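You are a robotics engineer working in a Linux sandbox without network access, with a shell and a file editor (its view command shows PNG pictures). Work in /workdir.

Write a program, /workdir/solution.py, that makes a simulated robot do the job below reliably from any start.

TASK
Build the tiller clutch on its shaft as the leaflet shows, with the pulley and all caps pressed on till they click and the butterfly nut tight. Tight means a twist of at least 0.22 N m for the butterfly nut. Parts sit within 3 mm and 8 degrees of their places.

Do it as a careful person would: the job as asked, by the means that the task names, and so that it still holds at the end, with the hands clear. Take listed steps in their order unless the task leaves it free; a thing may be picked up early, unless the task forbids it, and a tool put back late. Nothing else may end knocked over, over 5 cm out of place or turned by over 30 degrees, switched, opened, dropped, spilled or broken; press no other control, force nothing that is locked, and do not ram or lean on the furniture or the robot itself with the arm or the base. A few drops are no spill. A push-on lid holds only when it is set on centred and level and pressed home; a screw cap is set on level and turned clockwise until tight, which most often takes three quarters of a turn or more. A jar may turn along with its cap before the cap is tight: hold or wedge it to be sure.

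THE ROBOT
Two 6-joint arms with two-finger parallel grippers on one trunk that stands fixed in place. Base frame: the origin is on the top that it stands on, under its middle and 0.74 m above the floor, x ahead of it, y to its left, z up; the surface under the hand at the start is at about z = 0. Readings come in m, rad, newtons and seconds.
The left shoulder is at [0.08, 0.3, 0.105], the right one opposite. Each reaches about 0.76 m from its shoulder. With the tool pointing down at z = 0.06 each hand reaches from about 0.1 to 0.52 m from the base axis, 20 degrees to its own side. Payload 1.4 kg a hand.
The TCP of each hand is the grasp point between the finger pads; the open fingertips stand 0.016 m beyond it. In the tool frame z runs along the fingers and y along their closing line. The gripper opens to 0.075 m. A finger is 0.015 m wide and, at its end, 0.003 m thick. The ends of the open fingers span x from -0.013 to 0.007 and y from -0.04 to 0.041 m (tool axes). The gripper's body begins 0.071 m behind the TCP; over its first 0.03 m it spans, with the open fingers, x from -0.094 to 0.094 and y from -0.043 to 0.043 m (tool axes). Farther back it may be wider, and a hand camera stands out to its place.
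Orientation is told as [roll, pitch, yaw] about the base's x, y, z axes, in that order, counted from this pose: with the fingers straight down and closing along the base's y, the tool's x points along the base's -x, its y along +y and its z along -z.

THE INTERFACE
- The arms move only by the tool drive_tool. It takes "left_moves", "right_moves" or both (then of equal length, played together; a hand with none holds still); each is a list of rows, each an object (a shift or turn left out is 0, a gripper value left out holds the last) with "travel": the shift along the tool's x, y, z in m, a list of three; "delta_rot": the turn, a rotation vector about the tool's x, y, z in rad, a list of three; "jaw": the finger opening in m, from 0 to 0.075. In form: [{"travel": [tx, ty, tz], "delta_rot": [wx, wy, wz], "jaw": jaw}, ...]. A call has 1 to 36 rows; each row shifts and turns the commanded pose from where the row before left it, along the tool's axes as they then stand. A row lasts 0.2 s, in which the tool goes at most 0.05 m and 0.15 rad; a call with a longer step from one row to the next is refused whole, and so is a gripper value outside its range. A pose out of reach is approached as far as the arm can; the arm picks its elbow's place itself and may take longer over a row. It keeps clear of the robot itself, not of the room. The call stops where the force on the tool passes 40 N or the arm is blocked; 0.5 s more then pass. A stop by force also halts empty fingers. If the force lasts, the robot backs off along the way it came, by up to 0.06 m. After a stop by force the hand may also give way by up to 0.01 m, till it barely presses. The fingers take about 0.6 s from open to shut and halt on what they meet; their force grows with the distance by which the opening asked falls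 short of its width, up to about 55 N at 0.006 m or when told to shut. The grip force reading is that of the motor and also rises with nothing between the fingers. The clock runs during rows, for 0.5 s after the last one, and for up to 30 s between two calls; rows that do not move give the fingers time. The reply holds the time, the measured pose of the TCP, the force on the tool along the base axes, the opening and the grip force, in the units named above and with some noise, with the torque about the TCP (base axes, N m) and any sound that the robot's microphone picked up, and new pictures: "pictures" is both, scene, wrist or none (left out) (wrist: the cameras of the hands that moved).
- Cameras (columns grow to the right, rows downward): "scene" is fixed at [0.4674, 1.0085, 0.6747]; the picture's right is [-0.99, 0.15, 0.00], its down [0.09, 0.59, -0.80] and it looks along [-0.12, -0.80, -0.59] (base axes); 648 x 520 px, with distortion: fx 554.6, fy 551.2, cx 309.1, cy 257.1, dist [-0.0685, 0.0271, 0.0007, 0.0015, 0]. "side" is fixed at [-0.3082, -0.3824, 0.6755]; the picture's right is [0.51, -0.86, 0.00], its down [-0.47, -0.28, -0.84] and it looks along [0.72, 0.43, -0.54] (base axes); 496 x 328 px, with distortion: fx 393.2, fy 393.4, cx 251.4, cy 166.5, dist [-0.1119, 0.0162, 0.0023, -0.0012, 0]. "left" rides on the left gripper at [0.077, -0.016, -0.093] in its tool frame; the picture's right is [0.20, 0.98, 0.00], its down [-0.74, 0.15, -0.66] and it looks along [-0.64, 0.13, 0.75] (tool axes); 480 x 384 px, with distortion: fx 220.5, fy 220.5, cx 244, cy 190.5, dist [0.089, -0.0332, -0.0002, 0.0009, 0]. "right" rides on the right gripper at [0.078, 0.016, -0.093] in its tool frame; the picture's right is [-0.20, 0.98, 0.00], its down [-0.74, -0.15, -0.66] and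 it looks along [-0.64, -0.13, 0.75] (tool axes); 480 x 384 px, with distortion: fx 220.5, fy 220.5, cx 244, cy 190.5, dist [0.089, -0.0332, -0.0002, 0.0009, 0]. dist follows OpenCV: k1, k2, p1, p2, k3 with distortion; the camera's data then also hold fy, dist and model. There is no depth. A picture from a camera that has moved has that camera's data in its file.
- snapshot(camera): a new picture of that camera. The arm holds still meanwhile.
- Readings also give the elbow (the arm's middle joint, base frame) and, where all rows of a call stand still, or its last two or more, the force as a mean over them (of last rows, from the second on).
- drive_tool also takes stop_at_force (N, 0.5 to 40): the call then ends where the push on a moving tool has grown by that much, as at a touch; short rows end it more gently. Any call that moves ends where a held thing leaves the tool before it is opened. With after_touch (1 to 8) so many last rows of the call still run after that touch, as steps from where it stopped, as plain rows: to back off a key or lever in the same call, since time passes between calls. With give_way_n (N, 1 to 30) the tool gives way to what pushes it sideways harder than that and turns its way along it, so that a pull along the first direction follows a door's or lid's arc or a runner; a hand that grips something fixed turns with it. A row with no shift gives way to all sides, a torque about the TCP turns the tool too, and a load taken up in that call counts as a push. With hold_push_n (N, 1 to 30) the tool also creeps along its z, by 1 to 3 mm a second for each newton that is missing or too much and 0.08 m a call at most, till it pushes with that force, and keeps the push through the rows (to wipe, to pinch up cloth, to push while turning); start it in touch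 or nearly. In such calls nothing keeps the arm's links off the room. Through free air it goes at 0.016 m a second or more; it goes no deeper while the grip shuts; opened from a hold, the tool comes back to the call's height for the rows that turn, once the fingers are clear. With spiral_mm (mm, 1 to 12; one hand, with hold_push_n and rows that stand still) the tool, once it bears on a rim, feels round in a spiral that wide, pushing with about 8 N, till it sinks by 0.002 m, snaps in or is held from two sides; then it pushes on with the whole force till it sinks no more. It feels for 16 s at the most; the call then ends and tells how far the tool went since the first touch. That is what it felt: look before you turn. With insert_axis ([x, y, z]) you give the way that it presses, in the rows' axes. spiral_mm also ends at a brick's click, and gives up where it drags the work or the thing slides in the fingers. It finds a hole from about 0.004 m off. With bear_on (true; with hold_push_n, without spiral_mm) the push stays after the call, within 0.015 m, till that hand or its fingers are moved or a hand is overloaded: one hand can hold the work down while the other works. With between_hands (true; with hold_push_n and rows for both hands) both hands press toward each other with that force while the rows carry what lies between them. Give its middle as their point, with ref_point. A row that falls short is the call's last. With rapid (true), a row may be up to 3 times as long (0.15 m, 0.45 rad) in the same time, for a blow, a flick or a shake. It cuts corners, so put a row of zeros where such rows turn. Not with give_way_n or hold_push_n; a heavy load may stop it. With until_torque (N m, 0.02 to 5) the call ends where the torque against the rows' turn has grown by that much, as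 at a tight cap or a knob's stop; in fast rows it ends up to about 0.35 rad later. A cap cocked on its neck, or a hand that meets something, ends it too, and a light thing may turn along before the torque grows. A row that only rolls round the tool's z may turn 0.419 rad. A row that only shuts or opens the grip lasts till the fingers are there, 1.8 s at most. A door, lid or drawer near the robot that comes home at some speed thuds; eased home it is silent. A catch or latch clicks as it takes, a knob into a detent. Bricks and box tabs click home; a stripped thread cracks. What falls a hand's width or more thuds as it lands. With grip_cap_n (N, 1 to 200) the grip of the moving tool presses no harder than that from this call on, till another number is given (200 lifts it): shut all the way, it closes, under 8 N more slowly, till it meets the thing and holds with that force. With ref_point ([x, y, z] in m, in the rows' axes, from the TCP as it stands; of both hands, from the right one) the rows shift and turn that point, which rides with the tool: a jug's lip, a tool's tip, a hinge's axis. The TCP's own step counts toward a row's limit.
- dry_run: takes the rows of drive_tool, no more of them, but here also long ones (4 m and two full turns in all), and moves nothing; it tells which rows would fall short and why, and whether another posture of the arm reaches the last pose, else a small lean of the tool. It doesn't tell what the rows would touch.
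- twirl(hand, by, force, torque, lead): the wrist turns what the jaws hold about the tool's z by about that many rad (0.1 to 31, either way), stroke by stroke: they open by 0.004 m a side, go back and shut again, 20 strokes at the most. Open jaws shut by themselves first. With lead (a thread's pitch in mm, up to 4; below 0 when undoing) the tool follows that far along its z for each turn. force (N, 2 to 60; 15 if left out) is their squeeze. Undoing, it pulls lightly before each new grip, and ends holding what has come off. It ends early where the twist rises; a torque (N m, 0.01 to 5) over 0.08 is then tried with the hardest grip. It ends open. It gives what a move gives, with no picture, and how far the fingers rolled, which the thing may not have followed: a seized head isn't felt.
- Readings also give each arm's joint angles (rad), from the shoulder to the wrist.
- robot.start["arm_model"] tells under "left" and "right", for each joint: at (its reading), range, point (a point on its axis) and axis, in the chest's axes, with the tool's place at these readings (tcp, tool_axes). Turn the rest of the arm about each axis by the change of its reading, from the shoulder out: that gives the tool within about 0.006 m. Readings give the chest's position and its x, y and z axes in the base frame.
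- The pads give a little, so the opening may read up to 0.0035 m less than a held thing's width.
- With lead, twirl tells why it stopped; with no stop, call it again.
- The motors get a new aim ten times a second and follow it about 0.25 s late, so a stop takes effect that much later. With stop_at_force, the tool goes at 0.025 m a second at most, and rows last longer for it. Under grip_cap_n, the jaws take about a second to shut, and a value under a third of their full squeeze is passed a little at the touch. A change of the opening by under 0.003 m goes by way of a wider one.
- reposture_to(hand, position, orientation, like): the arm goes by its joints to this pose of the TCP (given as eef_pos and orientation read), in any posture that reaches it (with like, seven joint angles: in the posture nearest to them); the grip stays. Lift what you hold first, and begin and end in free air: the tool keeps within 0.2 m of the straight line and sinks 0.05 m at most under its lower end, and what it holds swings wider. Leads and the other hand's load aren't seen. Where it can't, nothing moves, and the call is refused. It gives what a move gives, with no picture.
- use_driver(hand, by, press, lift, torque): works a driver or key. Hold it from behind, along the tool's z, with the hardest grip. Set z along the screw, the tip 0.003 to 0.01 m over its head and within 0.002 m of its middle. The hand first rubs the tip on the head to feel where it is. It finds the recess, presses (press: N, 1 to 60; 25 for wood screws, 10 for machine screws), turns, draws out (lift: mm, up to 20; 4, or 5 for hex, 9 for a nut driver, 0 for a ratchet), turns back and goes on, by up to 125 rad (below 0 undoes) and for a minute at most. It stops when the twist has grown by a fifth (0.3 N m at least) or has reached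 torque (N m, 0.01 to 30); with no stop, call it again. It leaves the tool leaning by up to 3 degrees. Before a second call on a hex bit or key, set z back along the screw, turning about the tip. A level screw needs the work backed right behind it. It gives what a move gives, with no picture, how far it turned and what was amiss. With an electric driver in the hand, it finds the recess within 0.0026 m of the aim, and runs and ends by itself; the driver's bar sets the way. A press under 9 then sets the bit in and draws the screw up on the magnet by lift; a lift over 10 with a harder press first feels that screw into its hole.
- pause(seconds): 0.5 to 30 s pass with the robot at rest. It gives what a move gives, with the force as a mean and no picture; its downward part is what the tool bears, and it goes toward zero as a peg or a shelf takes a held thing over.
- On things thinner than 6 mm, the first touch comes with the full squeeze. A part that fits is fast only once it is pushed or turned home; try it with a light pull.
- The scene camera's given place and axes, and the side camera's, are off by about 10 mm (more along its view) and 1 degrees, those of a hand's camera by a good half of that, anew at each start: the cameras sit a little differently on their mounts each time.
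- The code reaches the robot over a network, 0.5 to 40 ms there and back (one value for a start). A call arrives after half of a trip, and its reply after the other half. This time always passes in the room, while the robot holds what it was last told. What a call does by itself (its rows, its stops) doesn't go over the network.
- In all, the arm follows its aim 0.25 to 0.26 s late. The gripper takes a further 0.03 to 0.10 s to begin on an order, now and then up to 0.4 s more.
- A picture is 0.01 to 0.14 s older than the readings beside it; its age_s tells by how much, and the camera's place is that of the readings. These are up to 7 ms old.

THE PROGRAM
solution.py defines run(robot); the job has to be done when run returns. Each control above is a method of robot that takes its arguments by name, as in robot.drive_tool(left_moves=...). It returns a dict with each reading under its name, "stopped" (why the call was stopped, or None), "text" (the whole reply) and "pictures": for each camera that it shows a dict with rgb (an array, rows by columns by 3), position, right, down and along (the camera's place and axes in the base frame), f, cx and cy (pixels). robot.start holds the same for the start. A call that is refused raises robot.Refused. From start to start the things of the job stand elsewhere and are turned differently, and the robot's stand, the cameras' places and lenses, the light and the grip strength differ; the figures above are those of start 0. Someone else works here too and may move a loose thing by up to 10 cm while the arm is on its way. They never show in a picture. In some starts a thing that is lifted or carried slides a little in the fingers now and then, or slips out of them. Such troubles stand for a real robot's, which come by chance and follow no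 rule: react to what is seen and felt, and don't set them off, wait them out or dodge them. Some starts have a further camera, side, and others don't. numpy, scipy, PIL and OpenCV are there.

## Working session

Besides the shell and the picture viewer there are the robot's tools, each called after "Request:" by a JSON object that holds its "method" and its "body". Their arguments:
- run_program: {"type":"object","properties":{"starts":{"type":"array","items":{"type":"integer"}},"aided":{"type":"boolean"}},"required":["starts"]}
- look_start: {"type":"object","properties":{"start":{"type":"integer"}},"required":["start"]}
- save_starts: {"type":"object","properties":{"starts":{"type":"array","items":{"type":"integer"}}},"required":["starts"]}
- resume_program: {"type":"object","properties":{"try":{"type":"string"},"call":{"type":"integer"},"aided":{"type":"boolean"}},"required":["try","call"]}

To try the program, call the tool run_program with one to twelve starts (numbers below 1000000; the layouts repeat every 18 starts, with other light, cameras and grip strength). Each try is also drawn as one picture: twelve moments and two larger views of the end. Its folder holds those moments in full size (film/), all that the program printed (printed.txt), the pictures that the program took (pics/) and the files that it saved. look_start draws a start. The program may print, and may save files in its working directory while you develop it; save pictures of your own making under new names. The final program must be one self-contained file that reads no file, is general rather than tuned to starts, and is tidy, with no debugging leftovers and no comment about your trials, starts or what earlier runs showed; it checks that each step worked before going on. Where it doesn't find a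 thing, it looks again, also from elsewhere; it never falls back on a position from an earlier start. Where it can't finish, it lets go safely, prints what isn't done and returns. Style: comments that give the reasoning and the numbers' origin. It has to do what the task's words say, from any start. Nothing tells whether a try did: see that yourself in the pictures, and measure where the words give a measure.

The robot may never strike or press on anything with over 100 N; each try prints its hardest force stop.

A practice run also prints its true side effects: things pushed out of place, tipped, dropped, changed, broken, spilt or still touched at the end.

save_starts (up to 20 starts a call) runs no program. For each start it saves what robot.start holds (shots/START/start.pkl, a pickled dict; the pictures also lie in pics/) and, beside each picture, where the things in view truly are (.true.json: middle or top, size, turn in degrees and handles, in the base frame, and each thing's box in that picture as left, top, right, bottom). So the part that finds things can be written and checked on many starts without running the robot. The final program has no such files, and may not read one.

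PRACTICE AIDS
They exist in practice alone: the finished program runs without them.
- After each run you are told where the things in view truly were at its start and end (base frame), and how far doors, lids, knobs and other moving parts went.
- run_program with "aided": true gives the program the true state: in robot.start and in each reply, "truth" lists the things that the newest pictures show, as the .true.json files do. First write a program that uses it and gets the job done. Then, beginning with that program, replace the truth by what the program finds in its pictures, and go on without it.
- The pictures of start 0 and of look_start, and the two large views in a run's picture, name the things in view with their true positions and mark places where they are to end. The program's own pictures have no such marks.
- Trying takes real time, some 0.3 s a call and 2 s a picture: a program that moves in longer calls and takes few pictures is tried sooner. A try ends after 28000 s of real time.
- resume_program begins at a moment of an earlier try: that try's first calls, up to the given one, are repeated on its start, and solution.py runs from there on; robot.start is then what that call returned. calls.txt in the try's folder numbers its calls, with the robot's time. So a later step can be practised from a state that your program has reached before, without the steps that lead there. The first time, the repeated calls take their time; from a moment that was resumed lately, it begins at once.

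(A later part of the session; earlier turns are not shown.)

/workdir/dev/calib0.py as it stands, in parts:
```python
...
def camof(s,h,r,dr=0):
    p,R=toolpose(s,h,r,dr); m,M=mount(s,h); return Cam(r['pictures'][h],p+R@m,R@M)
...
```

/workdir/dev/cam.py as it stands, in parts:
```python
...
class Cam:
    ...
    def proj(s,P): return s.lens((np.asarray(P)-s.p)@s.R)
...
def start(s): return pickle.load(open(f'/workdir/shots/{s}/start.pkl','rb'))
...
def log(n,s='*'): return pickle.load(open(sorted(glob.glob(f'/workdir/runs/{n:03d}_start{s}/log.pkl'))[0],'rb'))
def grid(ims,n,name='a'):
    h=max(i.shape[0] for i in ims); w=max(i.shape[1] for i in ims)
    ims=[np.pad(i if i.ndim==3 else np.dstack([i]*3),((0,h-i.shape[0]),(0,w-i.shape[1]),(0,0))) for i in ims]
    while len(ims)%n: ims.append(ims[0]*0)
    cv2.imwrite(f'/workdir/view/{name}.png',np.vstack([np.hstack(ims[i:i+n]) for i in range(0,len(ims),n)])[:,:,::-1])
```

```bash
cd /workdir; cat dev/cam.py dev/edge.py dev/fixfit.py
```

```text
import numpy as np, cv2, pickle, json, glob
from scipy.spatial.transform import Rotation as Rot
class Cam:
    def __init__(s,pic,p=None,R=None):
        s.rgb=pic['rgb']; s.f=np.array([pic['f'],pic.get('fy',pic['f'])]); s.c=np.array([pic['cx'],pic['cy']]); s.d=np.array(pic.get('dist',np.zeros(5)),float)
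        s.p=np.array(pic['position'],float) if p is None else p
        s.R=Rot.from_matrix(np.array([pic['right'],pic['down'],pic['along']]).T).as_matrix() if R is None else R
    def lens(s,X):
        x=X[...,0]/np.maximum(X[...,2],1e-4); y=X[...,1]/np.maximum(X[...,2],1e-4); r2=np.minimum(x*x+y*y,2.5); k1,k2,p1,p2,k3=s.d
        g=1+r2*(k1+r2*(k2+r2*k3))
        return np.stack([x*g+2*p1*x*y*(r2<2.5)+p2*(r2+2*x*x)*(r2<2.5),y*g+p1*(r2+2*y*y)*(r2<2.5)+2*p2*x*y*(r2<2.5)],-1)*s.f+s.c
    def proj(s,P): return s.lens((np.asarray(P)-s.p)@s.R)
    def ray(s,uv):
        uv=np.asarray(uv,float)
        K=np.array([[s.f[0],0,s.c[0]],[0,s.f[1],s.c[1]],[0,0,1]])
        n=cv2.undistortPoints(uv.reshape(-1,1,2),K,s.d).reshape(uv.shape)
        return np.concatenate([n,np.ones(n.shape[:-1]+(1,))],-1)@s.R.T
    def hit(s,uv,z):
        d=s.ray(uv); return s.p+d*((z-s.p[2])/d[...,2:3])
    def top(s,x0,x1,y0,y1,res,z=0):
        X,Y=np.meshgrid(np.arange(x1,x0,-res),np.arange(y1,y0,-res),indexing='ij')
        uv=s.proj(np.stack([X,Y,X*0+z],-1)).astype(np.float32)
        return cv2.remap(s.rgb,uv[...,0],uv[...,1],cv2.INTER_LINEAR)
def start(s): return pickle.load(open(f'/workdir/shots/{s}/start.pkl','rb'))
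def truth(s): return json.load(open(f'/workdir/shots/{s}/pics/000_scene.true.json'))['things']
def log(n,s='*'): return pickle.load(open(sorted(glob.glob(f'/workdir/runs/{n:03d}_start{s}/log.pkl'))[0],'rb'))
def grid(ims,n,name='a'):
    h=max(i.shape[0] for i in ims); w=max(i.shape[1] for i in ims)
    ims=[np.pad(i if i.ndim==3 else np.dstack([i]*3),((0,h-i.shape[0]),(0,w-i.shape[1]),(0,0))) for i in ims]
    while len(ims)%n: ims.append(ims[0]*0)
    cv2.imwrite(f'/workdir/view/{name}.png',np.vstack([np.hstack(ims[i:i+n]) for i in range(0,len(ims),n)])[:,:,::-1])
from cam import *
from kin import rx,ry,rz
def unit(v): return v/np.maximum(np.linalg.norm(v,axis=-1,keepdims=True),1e-12)
ANY,TABLE,BRIGHT,DARK=0,1,2,3
def seg(a,b,kind=ANY,step=0.002,trim=0.001,tag=0):
    a=np.array(a,float);b=np.array(b,float); n=np.linalg.norm(b-a); k=max(1,int(n/step)) if step<1 else step
    t=(b-a)/n; P=a+t*(trim+(n-2*trim)*(np.arange(k)[:,None]+.5)/k)
    return np.c_[P,np.tile(t,(k,1)),np.full(k,kind),np.full(k,tag)]
def ring(x,y,r,z,kind=ANY,n=24,a0=0,a1=2*np.pi,tag=0):
    a=a0+(a1-a0)*(np.arange(n)+.5)/n
    return np.c_[x+r*np.cos(a),y+r*np.sin(a),np.full(n,z),-np.sin(a),np.cos(a),np.zeros(n),np.full(n,kind),np.full(n,tag)]
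def flanks(eye,x,y,r,z0,z1,kind=ANY,n=6,tag=0):
    d=eye[:2]-[x,y]; a=np.arctan2(d[1],d[0]); b=np.arccos(min(1,r/np.linalg.norm(d)))
    A=np.array([x+r*np.cos(a+b),y+r*np.sin(a+b)]); B=np.array([x+r*np.cos(a-b),y+r*np.sin(a-b)])
    return np.r_[seg([*A,z0],[*A,z1],kind,n,0,tag),seg([*B,z1],[*B,z0],kind,n,0,tag)]
def hidden(eye,P,posts,grow=-0.0003):
    posts=np.asarray(posts); d=eye-P
    t0=np.clip((posts[:,3]-P[:,2:3])/d[:,2:3],0,1); t1=np.clip((posts[:,4]-0.0003-P[:,2:3])/d[:,2:3],0,1)
    o=posts[None,:,:2]-P[:,None,:2]; t=np.clip((o*d[:,None,:2]).sum(2)/(d[:,:2]**2).sum(1)[:,None],t0,t1)
    return ((t1>t0)&(np.linalg.norm(o-t[...,None]*d[:,None,:2],axis=2)<posts[:,2]+grow)).any(1)
OPP=np.array([[.3,.5,.2],[-.7,0,.7],[-.35,.7,-.35]],np.float32)
def prep(rgb): return cv2.GaussianBlur(rgb.astype(np.float32),(0,0),0.6)@OPP.T
def sample(img,uv): 
    uv=uv.astype(np.float32); return cv2.remap(img,uv[...,0],uv[...,1],cv2.INTER_CUBIC,borderMode=cv2.BORDER_REPLICATE)
def normals(c,E):
    uv=c.proj(E[:,:3]); t=unit(c.proj(E[:,:3]+1e-4*E[:,3:6])-uv); return uv,np.c_[-t[:,1],t[:,0]]
def match(img,uv,n,kind,reach):
    s=np.arange(-reach-1,reach+1.01,0.5); t=np.c_[n[:,1],-n[:,0]]
    p=sum(sample(img,uv[:,None]+s[None,:,None]*n[:,None]+k*t[:,None]) for k in (-.7,.7))/2
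    g=p[:,2:]-p[:,:-2]; s=s[1:-1]; m=np.linalg.norm(g,axis=2)
    k=kind[:,None]; m=np.where(k==BRIGHT,-g[...,0],np.where(k==DARK,g[...,0],m))
    pk=(m[:,1:-1]>=m[:,:-2])&(m[:,1:-1]>m[:,2:])&((k!=TABLE)|(g[:,1:-1,1]>0.5))
    sc=np.where(pk,np.minimum(m[:,1:-1],40),0)*np.exp(-0.5*(s[1:-1]/(0.7*reach))**2); j=sc.argmax(1)+1; i=np.arange(len(j))
    a,b,c=m[i,j-1],m[i,j],m[i,j+1]; off=s[j]+0.25*(a-c)/np.minimum(a-2*b+c,-1e-6)
    ok=(sc.max(1)>0)&(b>3)
    return np.where(ok,off,0),np.where(ok,b*b/(b*b+100),0)
def inside(mask,uv):
    u=np.round(uv).astype(int); ok=(u[:,0]>2)&(u[:,1]>2)&(u[:,0]<mask.shape[1]-3)&(u[:,1]<mask.shape[0]-3)
    ok[ok]=mask[u[ok,1],u[ok,0]]>0; return ok
def fitcam(c,img,mask,model,sp,sr,reaches=(8,5,3,2,2)):
    p0,R0=c.p.copy(),c.R.copy(); x=np.zeros(6); W=np.diag([sp**-2]*3+[sr**-2]*3)
    for reach in reaches:
        eye=c.p.copy(); E=model(eye); uv,n=normals(c,E); ok=inside(mask,uv); E,uv,n=E[ok],uv[ok],n[ok]
        if len(E)<10: return None
        off,w=match(img,uv,n,E[:,6],reach); P=E[:,:3]
        J=np.stack([((c.proj(P-1e-6*v)-uv)*n).sum(1)/1e-6 for v in list(np.eye(3))+[np.cross(e,P-c.p) for e in np.eye(3)]],1)
        d=np.zeros(6)
        for s in (reach,reach/2,reach/4,reach/5):
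            ww=w/(1+((off-J@d)/s)**2); H=(J.T*ww)@J; d=np.linalg.solve(H+W,J.T@(ww*off)-W@x)
        x+=d; c.p=p0+x[:3]; c.R=Rot.from_rotvec(x[3:]).as_matrix()@R0
    return dict(eye=eye,E=E,q=uv+off[:,None]*n,n=n,w=ww,res=off-J@d,H=H,J=J,ok=ok)
def draw(c,E,z=3,pad=12,col=(255,0,0),flip=True):
    uv=c.proj(E[:,:3]); lo=np.clip(uv.min(0)-pad,0,[479,383]).astype(int); hi=np.clip(uv.max(0)+pad,1,c.rgb.shape[1::-1]).astype(int)
    im=cv2.resize(c.rgb[lo[1]:hi[1],lo[0]:hi[0]],None,fx=z,fy=z,interpolation=cv2.INTER_CUBIC)
    for u in (uv-lo+.5)*z-.5: cv2.circle(im,tuple(np.round(u*8).astype(int)),5,col,-1,cv2.LINE_AA,3)
    return im[::-1,::-1] if flip else im
from edge import *
from kin import *
from scipy.optimize import least_squares
G=dict(nx=.0697,ny=.0747,nz=.0097,px=.07,py=.075,pz=.0095,bx=.07,by=.075,lx0=-.0665,lx1=-.0545,ly=.042,lz=.0103,rr=.0425,rz=.0445,rb=.040,cr=.01,cz=.066,sr=.006,sz=.097,tr=.005,tz=.124,tt=.004,
       ar=.033,aa=np.pi,az=.065,aw=.0035,gr=.033,ga=np.radians(250),gz=.056,gw=.0023,gt=.0018,at=.003)
def model(eye,G=G,vis=True):
    g=type('G',(),G); E=[]
    c=np.array([[1,1],[-1,1],[-1,-1],[1,-1],[1,1]])
    for a,b in zip(c,c[1:]):
        o=(a+b)/2; facing=(o@eye[:2]-abs(o@[.07,.075]))/eye[2]
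        for use,s,z,kind,tag in ((facing<0.03,[g.px,g.py],g.pz,TABLE,1),(facing>0.2,[g.bx,g.by],0,DARK,2),(facing>0.2,[g.nx,g.ny],g.nz,BRIGHT,16)):
            if use: E.append(seg([*(a*s),z],[*(b*s),z],kind,36 if tag==1 else 20,.004,tag))
        l=lambda a:[g.lx1 if a[0]>0 else g.lx0,a[1]*g.ly,g.lz]
        E.append(seg(l(a),l(b),BRIGHT,30 if o[0] else 5,.001,3))
    az=np.arctan2(eye[1],eye[0]); b=np.arccos(min(1,g.rr/np.hypot(*eye[:2])))
    E.append(ring(0,0,g.rr,g.rz,ANY,50,az+b,az+2*np.pi-b,4)); E.append(ring(0,0,g.rr,g.rb,ANY,20,az-b,az+b,5))
    posts=[(0,0,.03,.01,g.rb),(0,0,g.rr,g.rb,g.rz),(0,0,g.cr,g.rz,g.cz),(0,0,g.sr,g.cz,g.sz),(0,0,g.tr,g.sz,g.tz)]
    for k,p in enumerate(posts[2:]): E.append(flanks(eye,*p[:4],p[4]-.002,ANY,12,6+k))
    E.append(ring(0,0,g.tt,g.tz,ANY,8,az+2,az+2*np.pi-2,9)); E.append(ring(0,0,g.cr,g.cz,ANY,16,az+1.6,az+2*np.pi-1.6,10)); E.append(ring(0,0,g.cr,g.rz,ANY,10,az-1.4,az+1.4,11))
    for k in range(3):
        for r,a,z,w,wt,kind,tag in ((g.ar,g.aa,g.az,g.aw,g.at,ANY,12),(g.gr,g.ga,g.gz,g.gw,g.gt,DARK,14)):
            x,y=r*np.cos(a+k*2*np.pi/3),r*np.sin(a+k*2*np.pi/3); posts.append((x,y,w,g.rz,z)); az=np.arctan2(eye[1]-y,eye[0]-x)
            E.append(flanks(eye,x,y,w,g.rz+.001,z-.0015,kind,7,tag)); E.append(ring(x,y,wt,z,kind,4,az+2.1,az+2*np.pi-2.1,tag+1))
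    E=np.concatenate(E); v=~hidden(eye,E[:,:3],posts)
    E=np.c_[E,np.arange(len(E))]
    return E[v] if vis else E
MOUNT={'right':(np.array([.0775,.016,-.0938]),Rot.from_rotvec([-.515,-.6325,1.6886]).as_matrix()),'left':(np.array([.0775,-.016,-.093]),Rot.from_rotvec([-.6003,-.488,1.3028]).as_matrix())}
def campose(h,q,x):
    p,R=fk(h,q+x[:6]); B=Rot.from_rotvec([x[15],x[16],0]).as_matrix(); p=B@(p-BASE[h])+BASE[h]+x[12:15]; R=B@R
    return p+R@(MOUNT[h][0]+x[6:9]),R@Rot.from_rotvec(x[9:12]).as_matrix()@MOUNT[h][1]
F=np.array([0.3044,0.0496,0])
if __name__=='__main__':
    V=[]
    for s,name in ((29,'sfm29b.pkl'),(11,'sfm11.pkl')):
        S=pickle.load(open(name,'rb')); L=S.get('L') or [r for r in log(7,11) if r['tag']=='fix']
        for h in ('right','left'):
            I=[i for i,k in enumerate(S['hs']) if k==h and S['cnt'][i]>40]
            def res(x):
                o=[]
                for i in I:
                    p,R=campose(h,ik(h,*S['tp'][i]),x); o.append(np.r_[(S['P'][i]-p)*1000,Rot.from_matrix(S['R'][i]@R.T).as_rotvec()*200])
                return np.r_[np.ravel(o),x[:6]*10,x[6:9]*100,x[9:12]*50,x[12:]*100]
            x=least_squares(res,np.zeros(17),loss='cauchy',f_scale=2).x
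            m=np.percentile([L[i]['pictures'][h]['rgb'].mean(2) for i in I],70,axis=0)>105
            m=cv2.erode(cv2.morphologyEx(m.astype(np.uint8),cv2.MORPH_OPEN,np.ones((25,25))),np.ones((9,9)))
            for i,k in enumerate(S['hs']):
                if k==h:
                    q=ik(h,*S['tp'][i]); p,R=campose(h,q,x); c=Cam(L[i]['pictures'][h],p-F,R)
                    V.append(dict(s=s,h=h,q=q,c=c,m=m,img=prep(c.rgb),tag=L[i]['tag'],r={k:v for k,v in L[i].items() if k!='pictures'},nom=S['nom'][i]))
    keys=[k for k in G if k not in ('lz','px','tt','gt','at')]
    for it in range(6):
        A=np.zeros((len(keys),)*2); b=np.zeros(len(keys)); allr=[]
        for v in V:
            if v['tag']!='fix': continue
            c=v['c']; f=v['f']=fitcam(c,v['img'],v['m'],model,.003,.01,(5,3,2) if it<3 else (2,2)); idx=f['E'][:,8].astype(int)
            r=lambda G:((f['q']-c.proj(model(f['eye'],G,False)[idx,:3]))*f['n']).sum(1)
            r0=r(G); JG=np.stack([(r0-r({**G,k:G[k]+1e-6}))/1e-6 for k in keys],1); w=f['w']
            B=(JG.T*w)@f['J']; Hi=np.linalg.inv(f['H']+np.eye(6)*100)
            A+=(JG.T*w)@JG-B@Hi@B.T; b+=JG.T@(w*r0)-B@Hi@f['J'].T@(w*r0); allr.append(np.c_[f['E'][:,7],r0,w])
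        d=np.linalg.solve(A+np.diag([1e2 if k in('aa','ga') else 1e5 for k in keys]),b)
        for k,x in zip(keys,d): G[k]+=1.5*x
    print({k:round(float(np.degrees(v) if k in('aa','ga') else v*1000),2) for k,v in G.items()})
    a=np.concatenate(allr)
    print([(t,round(float(np.median(a[(a[:,0]==t)&(a[:,2]>0),1])),2),round(float(np.median(np.abs(a[(a[:,0]==t)&(a[:,2]>0),1]))),2),round(float(a[a[:,0]==t,2].mean()),2)) for t in range(1,17)])
    pickle.dump((G,V),open('fix.pkl','wb'))
    U=[v for v in V if v['tag']=='fix']
    grid([draw(v['c'],v['f']['E'],2.5) for v in (U[37],U[41],U[86])],3)
```

```bash
cd /workdir; cat dev/kinfit.py dev/calib0.py dev/fingfit.py; cat solution.py
```

```text
from fixfit import *
np.set_printoptions(precision=2)
G,V=pickle.load(open('/workdir/dev/fix.pkl','rb'))
def chain(h,q,dl=np.zeros(4)):
    R=rz(q[0]); P=[BASE[h]]; A=[R[:,2]]; p=BASE[h]+R@[0.02+dl[3],0,0]; P.append(p); A.append(R[:,1])
    R=R@ry(q[1]); p=p+R@[0,0,UPPER+dl[0]]; P.append(p); A.append(R[:,1])
    R=R@ry(q[2]); p=p+R@[-0.06,0,0.245+dl[1]]; P.append(p); A.append(R[:,1])
    R=R@ry(q[3]); p=p+R@[0,0,L45+dl[2]]; P.append(p); A.append(R[:,0])
    R=R@rx(q[4])@rz(q[5]); P.append(p); A.append(R[:,2])
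    return np.array(P),np.array(A),p+R@TCP,R
def torque(h,q):
    P,A,p,R=chain(h,q); t=np.zeros(6)
    for m,c,n in ((1.5,(P[1]+P[2])/2,2),(1.0,(P[2]+P[3])/2,3),(0.45,P[4]-0.04*A[4],4),(0.4,P[4],5),(0.7,P[4]+0.06*R[:,2],6)):
        t[:n]+=(np.cross(c-P[:n],[0,0,-9.81*m])*A[:n]).sum(1)
    return t
names=dict(dq=6,mp=3,mr=3,bp=3,br=2,k=5,dl=4,sc=1,bl=6,sg=2)
sig0=dict(dq=.05,mp=.01,mr=.01,bp=1e-6,br=1e-6,k=1e-7,dl=1e-6,sc=1e-6,bl=1e-7,sg=1e-7)
def split(x): return dict(zip(names,np.split(x,np.cumsum(list(names.values()))[:-1])))
def pred(v,d):
    h=v['h']; q=v['q']+d['dq']+np.r_[0,d['k']]*v['tau']+d['bl']*v['dir']; q[3:5]+=d['sg']*np.tanh(v['tau'][3:5]/0.03)
    P,A,p,R=chain(h,q,d['dl']); B=Rot.from_rotvec([*d['br'],0]).as_matrix(); p=B@(p-BASE[h])+BASE[h]+d['bp']; R=B@R
    pc=p+R@(MOUNT[h][0]+d['mp']); Rc=R@Rot.from_rotvec(d['mr']).as_matrix()@MOUNT[h][1]
    return np.r_[v['c'].p*(1+d['sc'])+F-pc,Rot.from_matrix(v['c'].R@Rc.T).as_rotvec()],np.c_[np.cross(A,pc-P),A].T
def fit(U,sig,jn=0.001):
    sg=np.concatenate([np.full(n,sig[k]) for k,n in names.items()]); x=np.zeros(len(sg))
    for v in U:
        J=pred(v,split(x))[1]; v['C']=np.linalg.inv(v['f']['H'])*0.7**2; v['W']=np.linalg.cholesky(np.linalg.inv(v['C']+J@J.T*jn**2)).T
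    f=lambda x:np.r_[np.ravel([v['W']@pred(v,split(x*sg))[0] for v in U]),x]
    for it in range(3):
        r=f(x); J=np.stack([(f(x+1e-3*e)-r)/1e-3 if s>1e-5 else np.r_[np.zeros(len(r)-len(x)),e] for e,s in zip(np.eye(len(x)),sg)],1); x=x-np.linalg.lstsq(J,r,rcond=None)[0]
    d=split(x*sg); e=np.array([pred(v,d)[0] for v in U]); tcp=np.array([x[:3]+np.cross(x[3:],[0,0,.06]-v['c'].p) for x,v in zip(e,U)])
    return d,(f(x)**2).sum()/len(U)/6,e,tcp
if __name__=='__main__':
  for s in (29,11):
    for h in ('right','left'):
        U=[v for v in V if v['s']==s and v['h']==h and v['tag']=='fix']
        for a,v in zip([U[0]]+U,U): v['tau']=torque(h,v['q']); v['dir']=np.tanh((v['q']-a['q'])/0.02)
        print('==',s,h,len(U))
        for ex in ({},{'bp':.01},{'bp':.01,'k':.01},{'bp':.01,'k':.01,'br':.01,'sc':.01},{'bp':.01,'k':.01,'br':.01,'sc':.01,'bl':.01,'sg':.01},{'bp':.01,'k':.01,'br':.01,'sc':.01,'bl':.01,'sg':.01,'dl':.002}):
            d,chi,e,tcp=fit(U,{**sig0,**ex}); print(list(ex),round(chi,2),'rot',np.degrees(e[:,3:].std(0)),'at rotor',tcp.std(0)*1000)
            if len(ex)==6: print({k:np.round(np.degrees(v) if k in('dq','mr','br','k','bl','sg') else v*1000,2).tolist() for k,v in d.items()})
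from kinfit import *
CAL=pickle.load(open('/workdir/dev/cal.pkl','rb'))
def toolpose(s,h,r,dr=0):
    d=CAL[s,h]; q=ik(h,*pose(r,h)); q=q+d['dq']+np.r_[0,d['k']]*torque(h,q)+d['bl']*dr
    P,A,p,R=chain(h,q); B=Rot.from_rotvec([*d['br'],0]).as_matrix(); return B@(p-BASE[h])+BASE[h]+d['bp'],B@R
def mount(s,h): d=CAL[s,h]; return MOUNT[h][0]+d['mp'],Rot.from_rotvec(d['mr']).as_matrix()@MOUNT[h][1]
def camof(s,h,r,dr=0):
    p,R=toolpose(s,h,r,dr); m,M=mount(s,h); return Cam(r['pictures'][h],p+R@m,R@M)
def plane(c,O,eu,ev,ur,vr,res,gam=1,step=10):
    Vv,U=np.meshgrid(np.arange(vr[0],vr[1],res*np.sign(vr[1]-vr[0])),np.arange(ur[0],ur[1],res),indexing='ij')
    uv=c.proj(O+(U[...,None]*np.array(eu)+Vv[...,None]*np.array(ev))/1000).astype(np.float32); im=cv2.remap((255*(c.rgb/255)**gam).astype(np.uint8),uv[...,0],uv[...,1],cv2.INTER_CUBIC)
    for u in range(-200,200,step):
        x=int(round((u-ur[0])/res)); cv2.putText(im,str(u),(x-10,10),0,0.35,(255,0,0),1)
        for v in range(-200,200,step):
            y=int(round((v-vr[0])/res*np.sign(vr[1]-vr[0]))); cv2.circle(im,(x,y),1,(255,0,0),-1)
            if u==0: cv2.putText(im,str(v),(1,y+4),0,0.35,(255,0,0),1)
    return im
from calib0 import *
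# vertices: x, thickness from the inner face, z (mm)
V0=np.array([[4.5,3,13],[5,7,-11],[5,7.5,-13],[6,24,-53],[-7,0,13],[-44,0,-26],[4.5,1.5,14.5]],float)
def fmodel(op,Vx):
    E=[]
    for s in (1,-1):
        P=Vx/1000; P=np.c_[P[:,0],s*(P[:,1]+op/2),P[:,2]]
        for a,b,n,t in ((P[0],P[1],14,1),(P[2],P[3],24,2),(P[5],P[4],24,3),(P[6]-[0,s*.0005,0],P[6]+[0,s*.0005,0],3,4)):
            E.append(seg(*((a,b) if s<0 else (b,a)),DARK,n,0,t))
    E=np.concatenate(E); return np.c_[E,np.arange(len(E))]
def coarse(c,img,E):
    g=cv2.GaussianBlur(np.log(img[...,0]+10),(0,0),1.5); gx=cv2.Sobel(g,-1,1,0); gy=cv2.Sobel(g,-1,0,1); uv,n=normals(c,E)
    D=np.stack(np.meshgrid(*[np.arange(-15,15.1,1.25)]*3),-1).reshape(-1,3)/1000
    u=c.proj(E[None,:,:3]-D[:,None]); s=np.clip((sample(np.dstack([gx,gy]),u)*n).sum(2),-.5,1).mean(1); c.p=c.p+D[s.argmax()]; return s.max()
W=[]; ones=np.ones((384,480),np.uint8)
for s in (11,29):
    for h in ('right','left'):
        W.append(dict(h=h,known=mount(s,h),pics=[(r[h+'_opening'],r['pictures'][h]) for r in log(7,s) if r['tag']=='jaw' and h in r['pictures'] and r[h+'_opening']>0.04]))
for s in range(20):
    d=start(s)
    for h in ('right','left'): W.append(dict(h=h,s=s,pics=[(d[h+'_opening'],d['pictures'][h])]))
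for w in W:
    w['c']=Cam(w['pics'][0][1],*MOUNT[w['h']]); w['imgs']=[prep(p['rgb']) for _,p in w['pics']]; w['sc']=coarse(w['c'],w['imgs'][0],fmodel(.075,V0))
Vx=V0.copy()
for it in range(14):
    A=np.eye(21)/1.5**2; b=(V0-Vx).ravel()/1.5**2; back=[]
    for w in W:
        c=w['c']; Jc=[];Jv=[];r=[];ww=[]
        for (op,_),img in zip(w['pics'],w['imgs']):
            E=fmodel(op,Vx); uv,n=normals(c,E); off,wt=match(img,uv,n,E[:,6],5 if it<4 else 2); P=E[:,:3]
            Jc.append(np.stack([((c.proj(P-1e-6*v)-uv)*n).sum(1)/1e-6 for v in list(np.eye(3))+[np.cross(e,P-c.p) for e in np.eye(3)]],1))
            Jv.append(np.stack([((c.proj(fmodel(op,Vx+1e-3*e.reshape(7,3))[:,:3])-uv)*n).sum(1)/1e-3 for e in np.eye(21)],1)); r.append(off); ww.append(wt/(1+(off/(1.5 if it<6 else .4))**2))
        Jc,Jv,r,ww=map(np.concatenate,(Jc,Jv,r,ww)); p0,R0=w.get('known',MOUNT[w['h']]); Wp=np.diag(np.array([.0002]*3+[.001]*3 if 'known' in w else [.006]*3+[.005]*3)**-2.)
        x=np.r_[c.p-p0,Rot.from_matrix(c.R@R0.T).as_rotvec()]; Hi=np.linalg.inv((Jc.T*ww)@Jc+Wp); g=Jc.T@(ww*r)-Wp@x; B=(Jv.T*ww)@Jc
        A+=(Jv.T*ww)@Jv-B@Hi@B.T; b+=Jv.T@(ww*r)-B@Hi@g; back.append((c,Hi,g,B)); w['x']=x; w['r']=np.median(np.abs(r)); w['w']=ww.mean(); w['sd']=np.sqrt(np.diag(Hi))
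    dv=np.linalg.solve(A,b); Vx+=dv.reshape(7,3)
    for c,Hi,g,B in back:
        d=Hi@(g-B.T@dv); c.p=c.p+d[:3]; c.R=Rot.from_rotvec(d[3:]).as_matrix()@c.R
print(Vx); k=np.r_[[1000]*3,[57.3]*3]
for w in W[:4]: print(w['h'],w['x']*k,w['r'])
X=np.array([w['x']*k for w in W[4:]]); print('mean',X[::2].mean(0),X[1::2].mean(0),'std',X.std(0),'max',np.abs(X).max(0),'sd',W[5]['sd']*k)
print(np.array([w['r'] for w in W]),np.array([w['w'] for w in W]))
grid([draw(w['c'],fmodel(.075,Vx),2) for w in (W[0],W[1],min(W,key=lambda w:w['w']))],3)
import sys; sys.path.insert(0,'/workdir/dev')
from kin import *
def run(robot):
    D=Dev(robot)
    park={'left':np.array([0.5,-0.5,1.8,1.3,0,0]),'right':np.array([-0.3,-0.5,1.8,1.3,0,0])}
    D.go('right',[0.28,-0.25,0.12],tool(0.25,0),quiet=True)
    for h in park: D.go(h,*fk(h,park[h]),quiet=True)
    pc=np.array([0.077,-0.016,-0.093]); R=tool(-1.25,1.15)
    D.go('left',np.array([0.19,0.03,0.17])-R@pc,R,quiet=True)
    for hd in (-1.1,-0.3,0.45,1.2,2.0):
      for j in (0.075,0.02):
        D.go('right',np.array([0.28,-0.18,0.13])+tool(hd,0)@[0.02,0,0],tool(hd,0),quiet=True)
        D.drive('right',[{'jaw':j},{},{}])
        D.call('snapshot','hand',camera='left')
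    D.save()
```

View /workdir/start0/pics/000_scene.png

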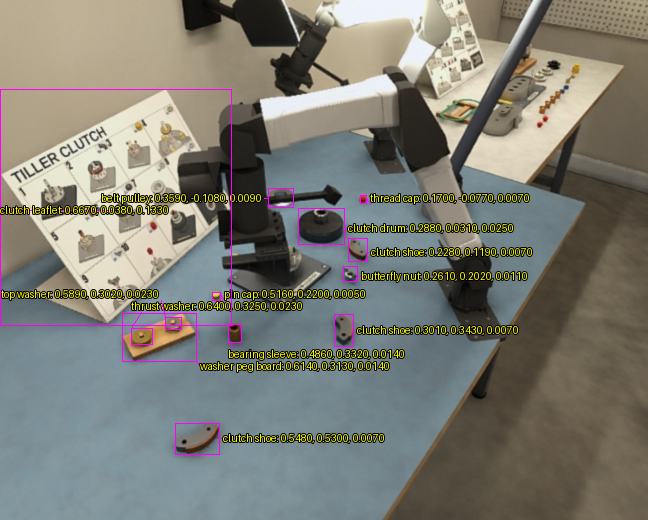

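```bash
cd /workdir/dev; cat > v1.py <<'E'
from cam import *
L=log(8,29)
print([(i,r['tag'],list(r['pictures'])) for i,r in enumerate(L) if r['pictures']])
seen={}
for r in L:
    for h in ('left','right'):
        if h in r['pictures'] and r['tag'] not in ('start',''): seen.setdefault(r['tag'],[]).append(r['pictures'][h]['rgb'][::-1,::-1])
grid([v[len(v)//2] for v in seen.values()],3)
E
python3 v1.py
```

```text
[(0, 'start', ['scene', 'right', 'left', 'side']), (6, 'hand', ['left']), (8, 'hand', ['left']), (10, 'hand', ['left']), (12, 'hand', ['left']), (14, 'hand', ['left']), (16, 'hand', ['left']), (18, 'hand', ['left']), (20, 'hand', ['left']), (24, 'fix', ['right']), (25, 'fix', ['right']), (26, 'fix', ['right']), (27, 'fix', ['right']), (28, 'fix', ['right']), (29, 'fix', ['right']), (30, 'fix', ['right']), (31, 'fix', ['right']), (32, 'fix', ['right']), (33, 'fix', ['right']), (34, 'fix', ['right']), (35, 'fix', ['right']), (39, 'sleeve', ['right']), (40, 'sleeve', ['right']), (41, 'sleeve', ['right']), (42, 'sleeve', ['right']), (43, 'sleeve', ['right']), (47, 'drum', ['right']), (48, 'drum', ['right']), (49, 'drum', ['right']), (50, 'drum', ['right']), (51, 'drum', ['right']), (54, 'pulley', ['right']), (55, 'pulley', ['right']), (56, 'pulley', ['right']), (57, 'pulley', ['right']), (58, 'pulley', ['right']), (61, 'nut', ['right']), (62, 'nut', ['right']), (63, 'nut', ['right']), (64, 'nut', ['right']), (65, 'nut', ['right']), (68, 'thread', ['right']), (69, 'thread', ['right']), (70, 'thread', ['right']), (71, 'thread', ['right']), (72, 'thread', ['right']), (77, 'fix', ['left']), (78, 'fix', ['left']), (79, 'fix', ['left']), (80, 'fix', ['left']), (81, 'fix', ['left']), (82, 'fix', ['left']), (83, 'fix', ['left']), (84, 'fix', ['left']), (85, 'fix', ['left']),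 (86, 'fix', ['left']), (87, 'fix', ['left']), (88, 'fix', ['left']), (92, 'shoe', ['left']), (93, 'shoe', ['left']), (94, 'shoe', ['left']), (95, 'shoe', ['left']), (96, 'shoe', ['left']), (100, 'thrust', ['left']), (101, 'thrust', ['left']), (102, 'thrust', ['left']), (103, 'thrust', ['left']), (104, 'thrust', ['left']), (107, 'pin cap', ['left']), (108, 'pin cap', ['left']), (109, 'pin cap', ['left']), (110, 'pin cap', ['left']), (111, 'pin cap', ['left'])]
```

View /workdir/view/a.png

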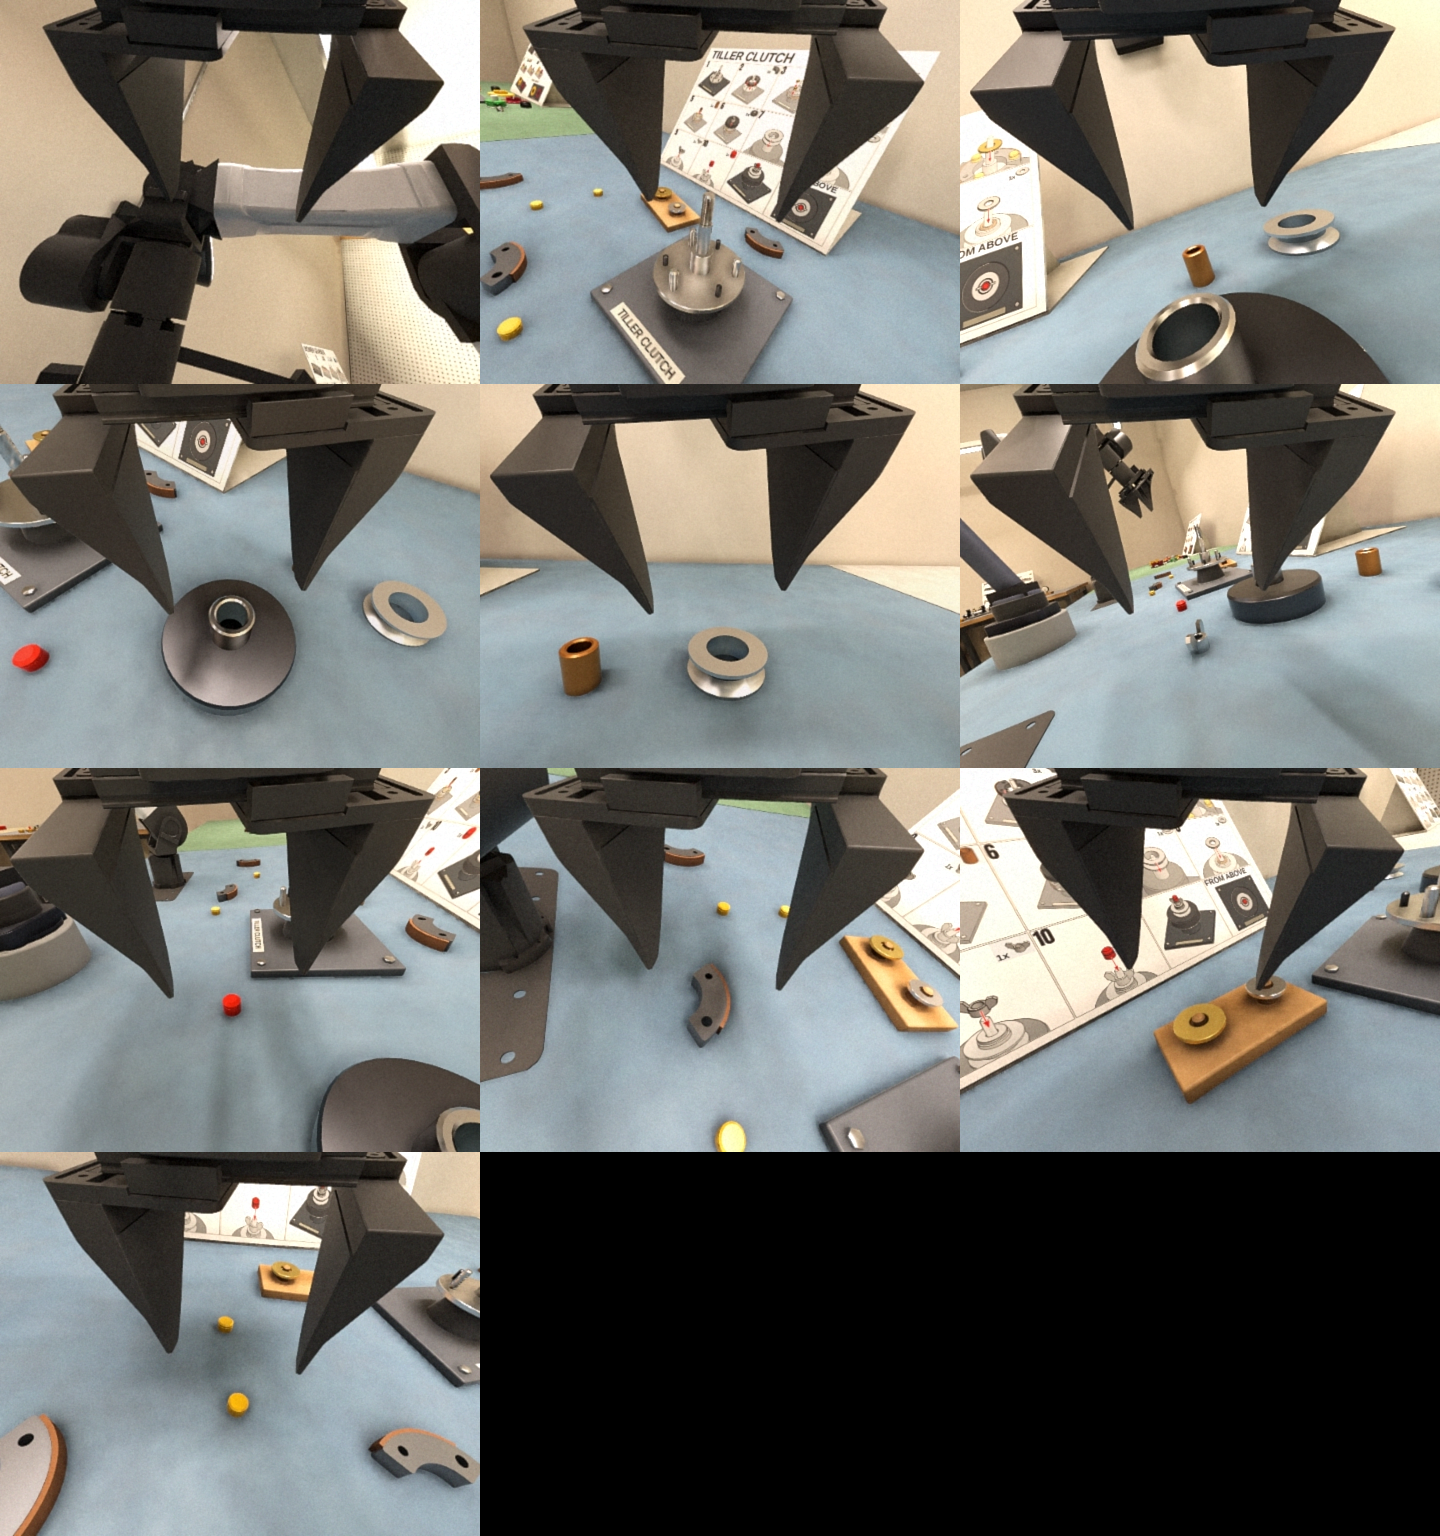

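```bash
cd /workdir/dev; cat > v1.py <<'E'
from cam import *
ims=[]
for s in range(18):
    im=cv2.resize(start(s)['pictures']['scene']['rgb'],(324,260),interpolation=cv2.INTER_AREA).copy(); cv2.putText(im,str(s),(5,250),0,.7,(255,0,0),2); ims.append(im)
grid(ims,5)
E
python3 v1.py
```

```text
(no output)
```

View /workdir/view/a.png

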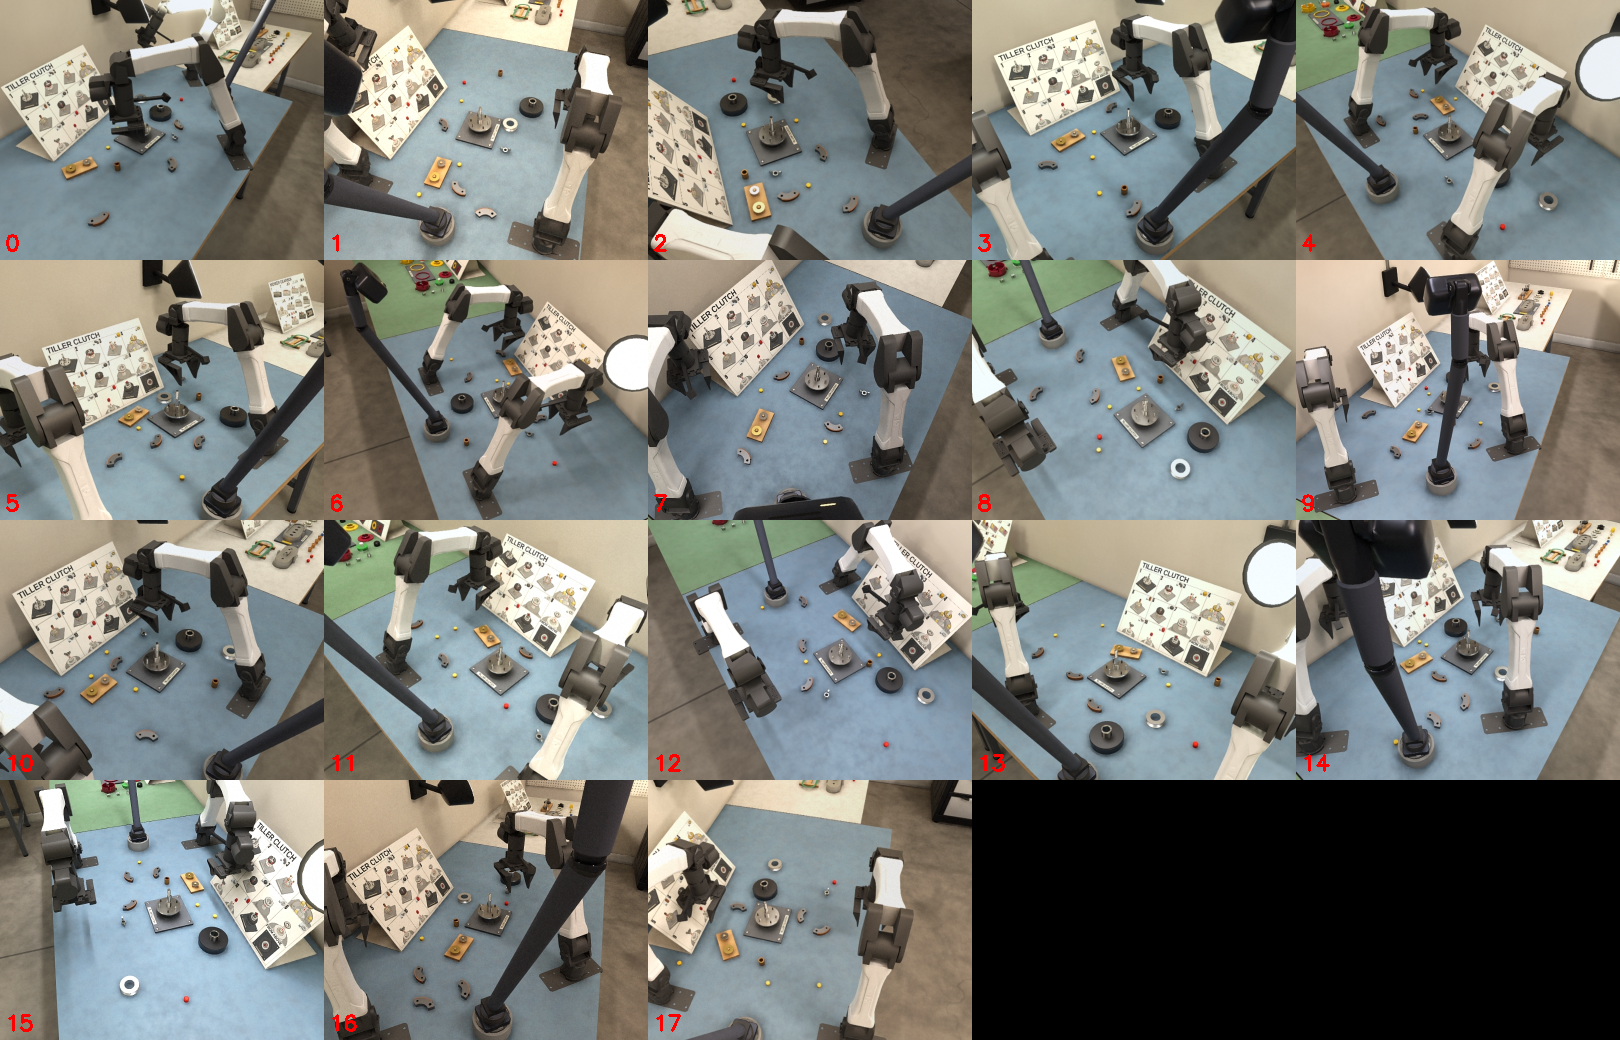

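```bash
cd /workdir/dev; cat > v1.py <<'E'
from calib0 import *
L=log(8,29)
ims=[]
for tag,name,w in (('nut','nut',.028),('pin cap','pin cap',.013),('thread','thread',.014),('sleeve','sleeve',.022),('thrust','thrust',.025),('pulley','pulley',.036)):
  for r in L:
    if r['tag']==tag:
        h=list(r['pictures'])[0]; c=camof(29,h,r)
        T=[t for t in r['truth'] if name in t['name']]
        t=min(T,key=lambda t:np.linalg.norm(c.proj(t['centre'])-[240,140])); u=c.proj(t['centre']); k=w*220/((np.array(t['centre'])-c.p)@c.R[:,2])
        M=np.array([[-k/110,0,u[0]+k],[0,-k/110,u[1]+k*.8]])
        ims.append(cv2.warpAffine(c.rgb,M,(220,176),flags=cv2.INTER_CUBIC|cv2.WARP_INVERSE_MAP))
grid(ims,5)
E
python3 v1.py
```

```text
(no output)
```

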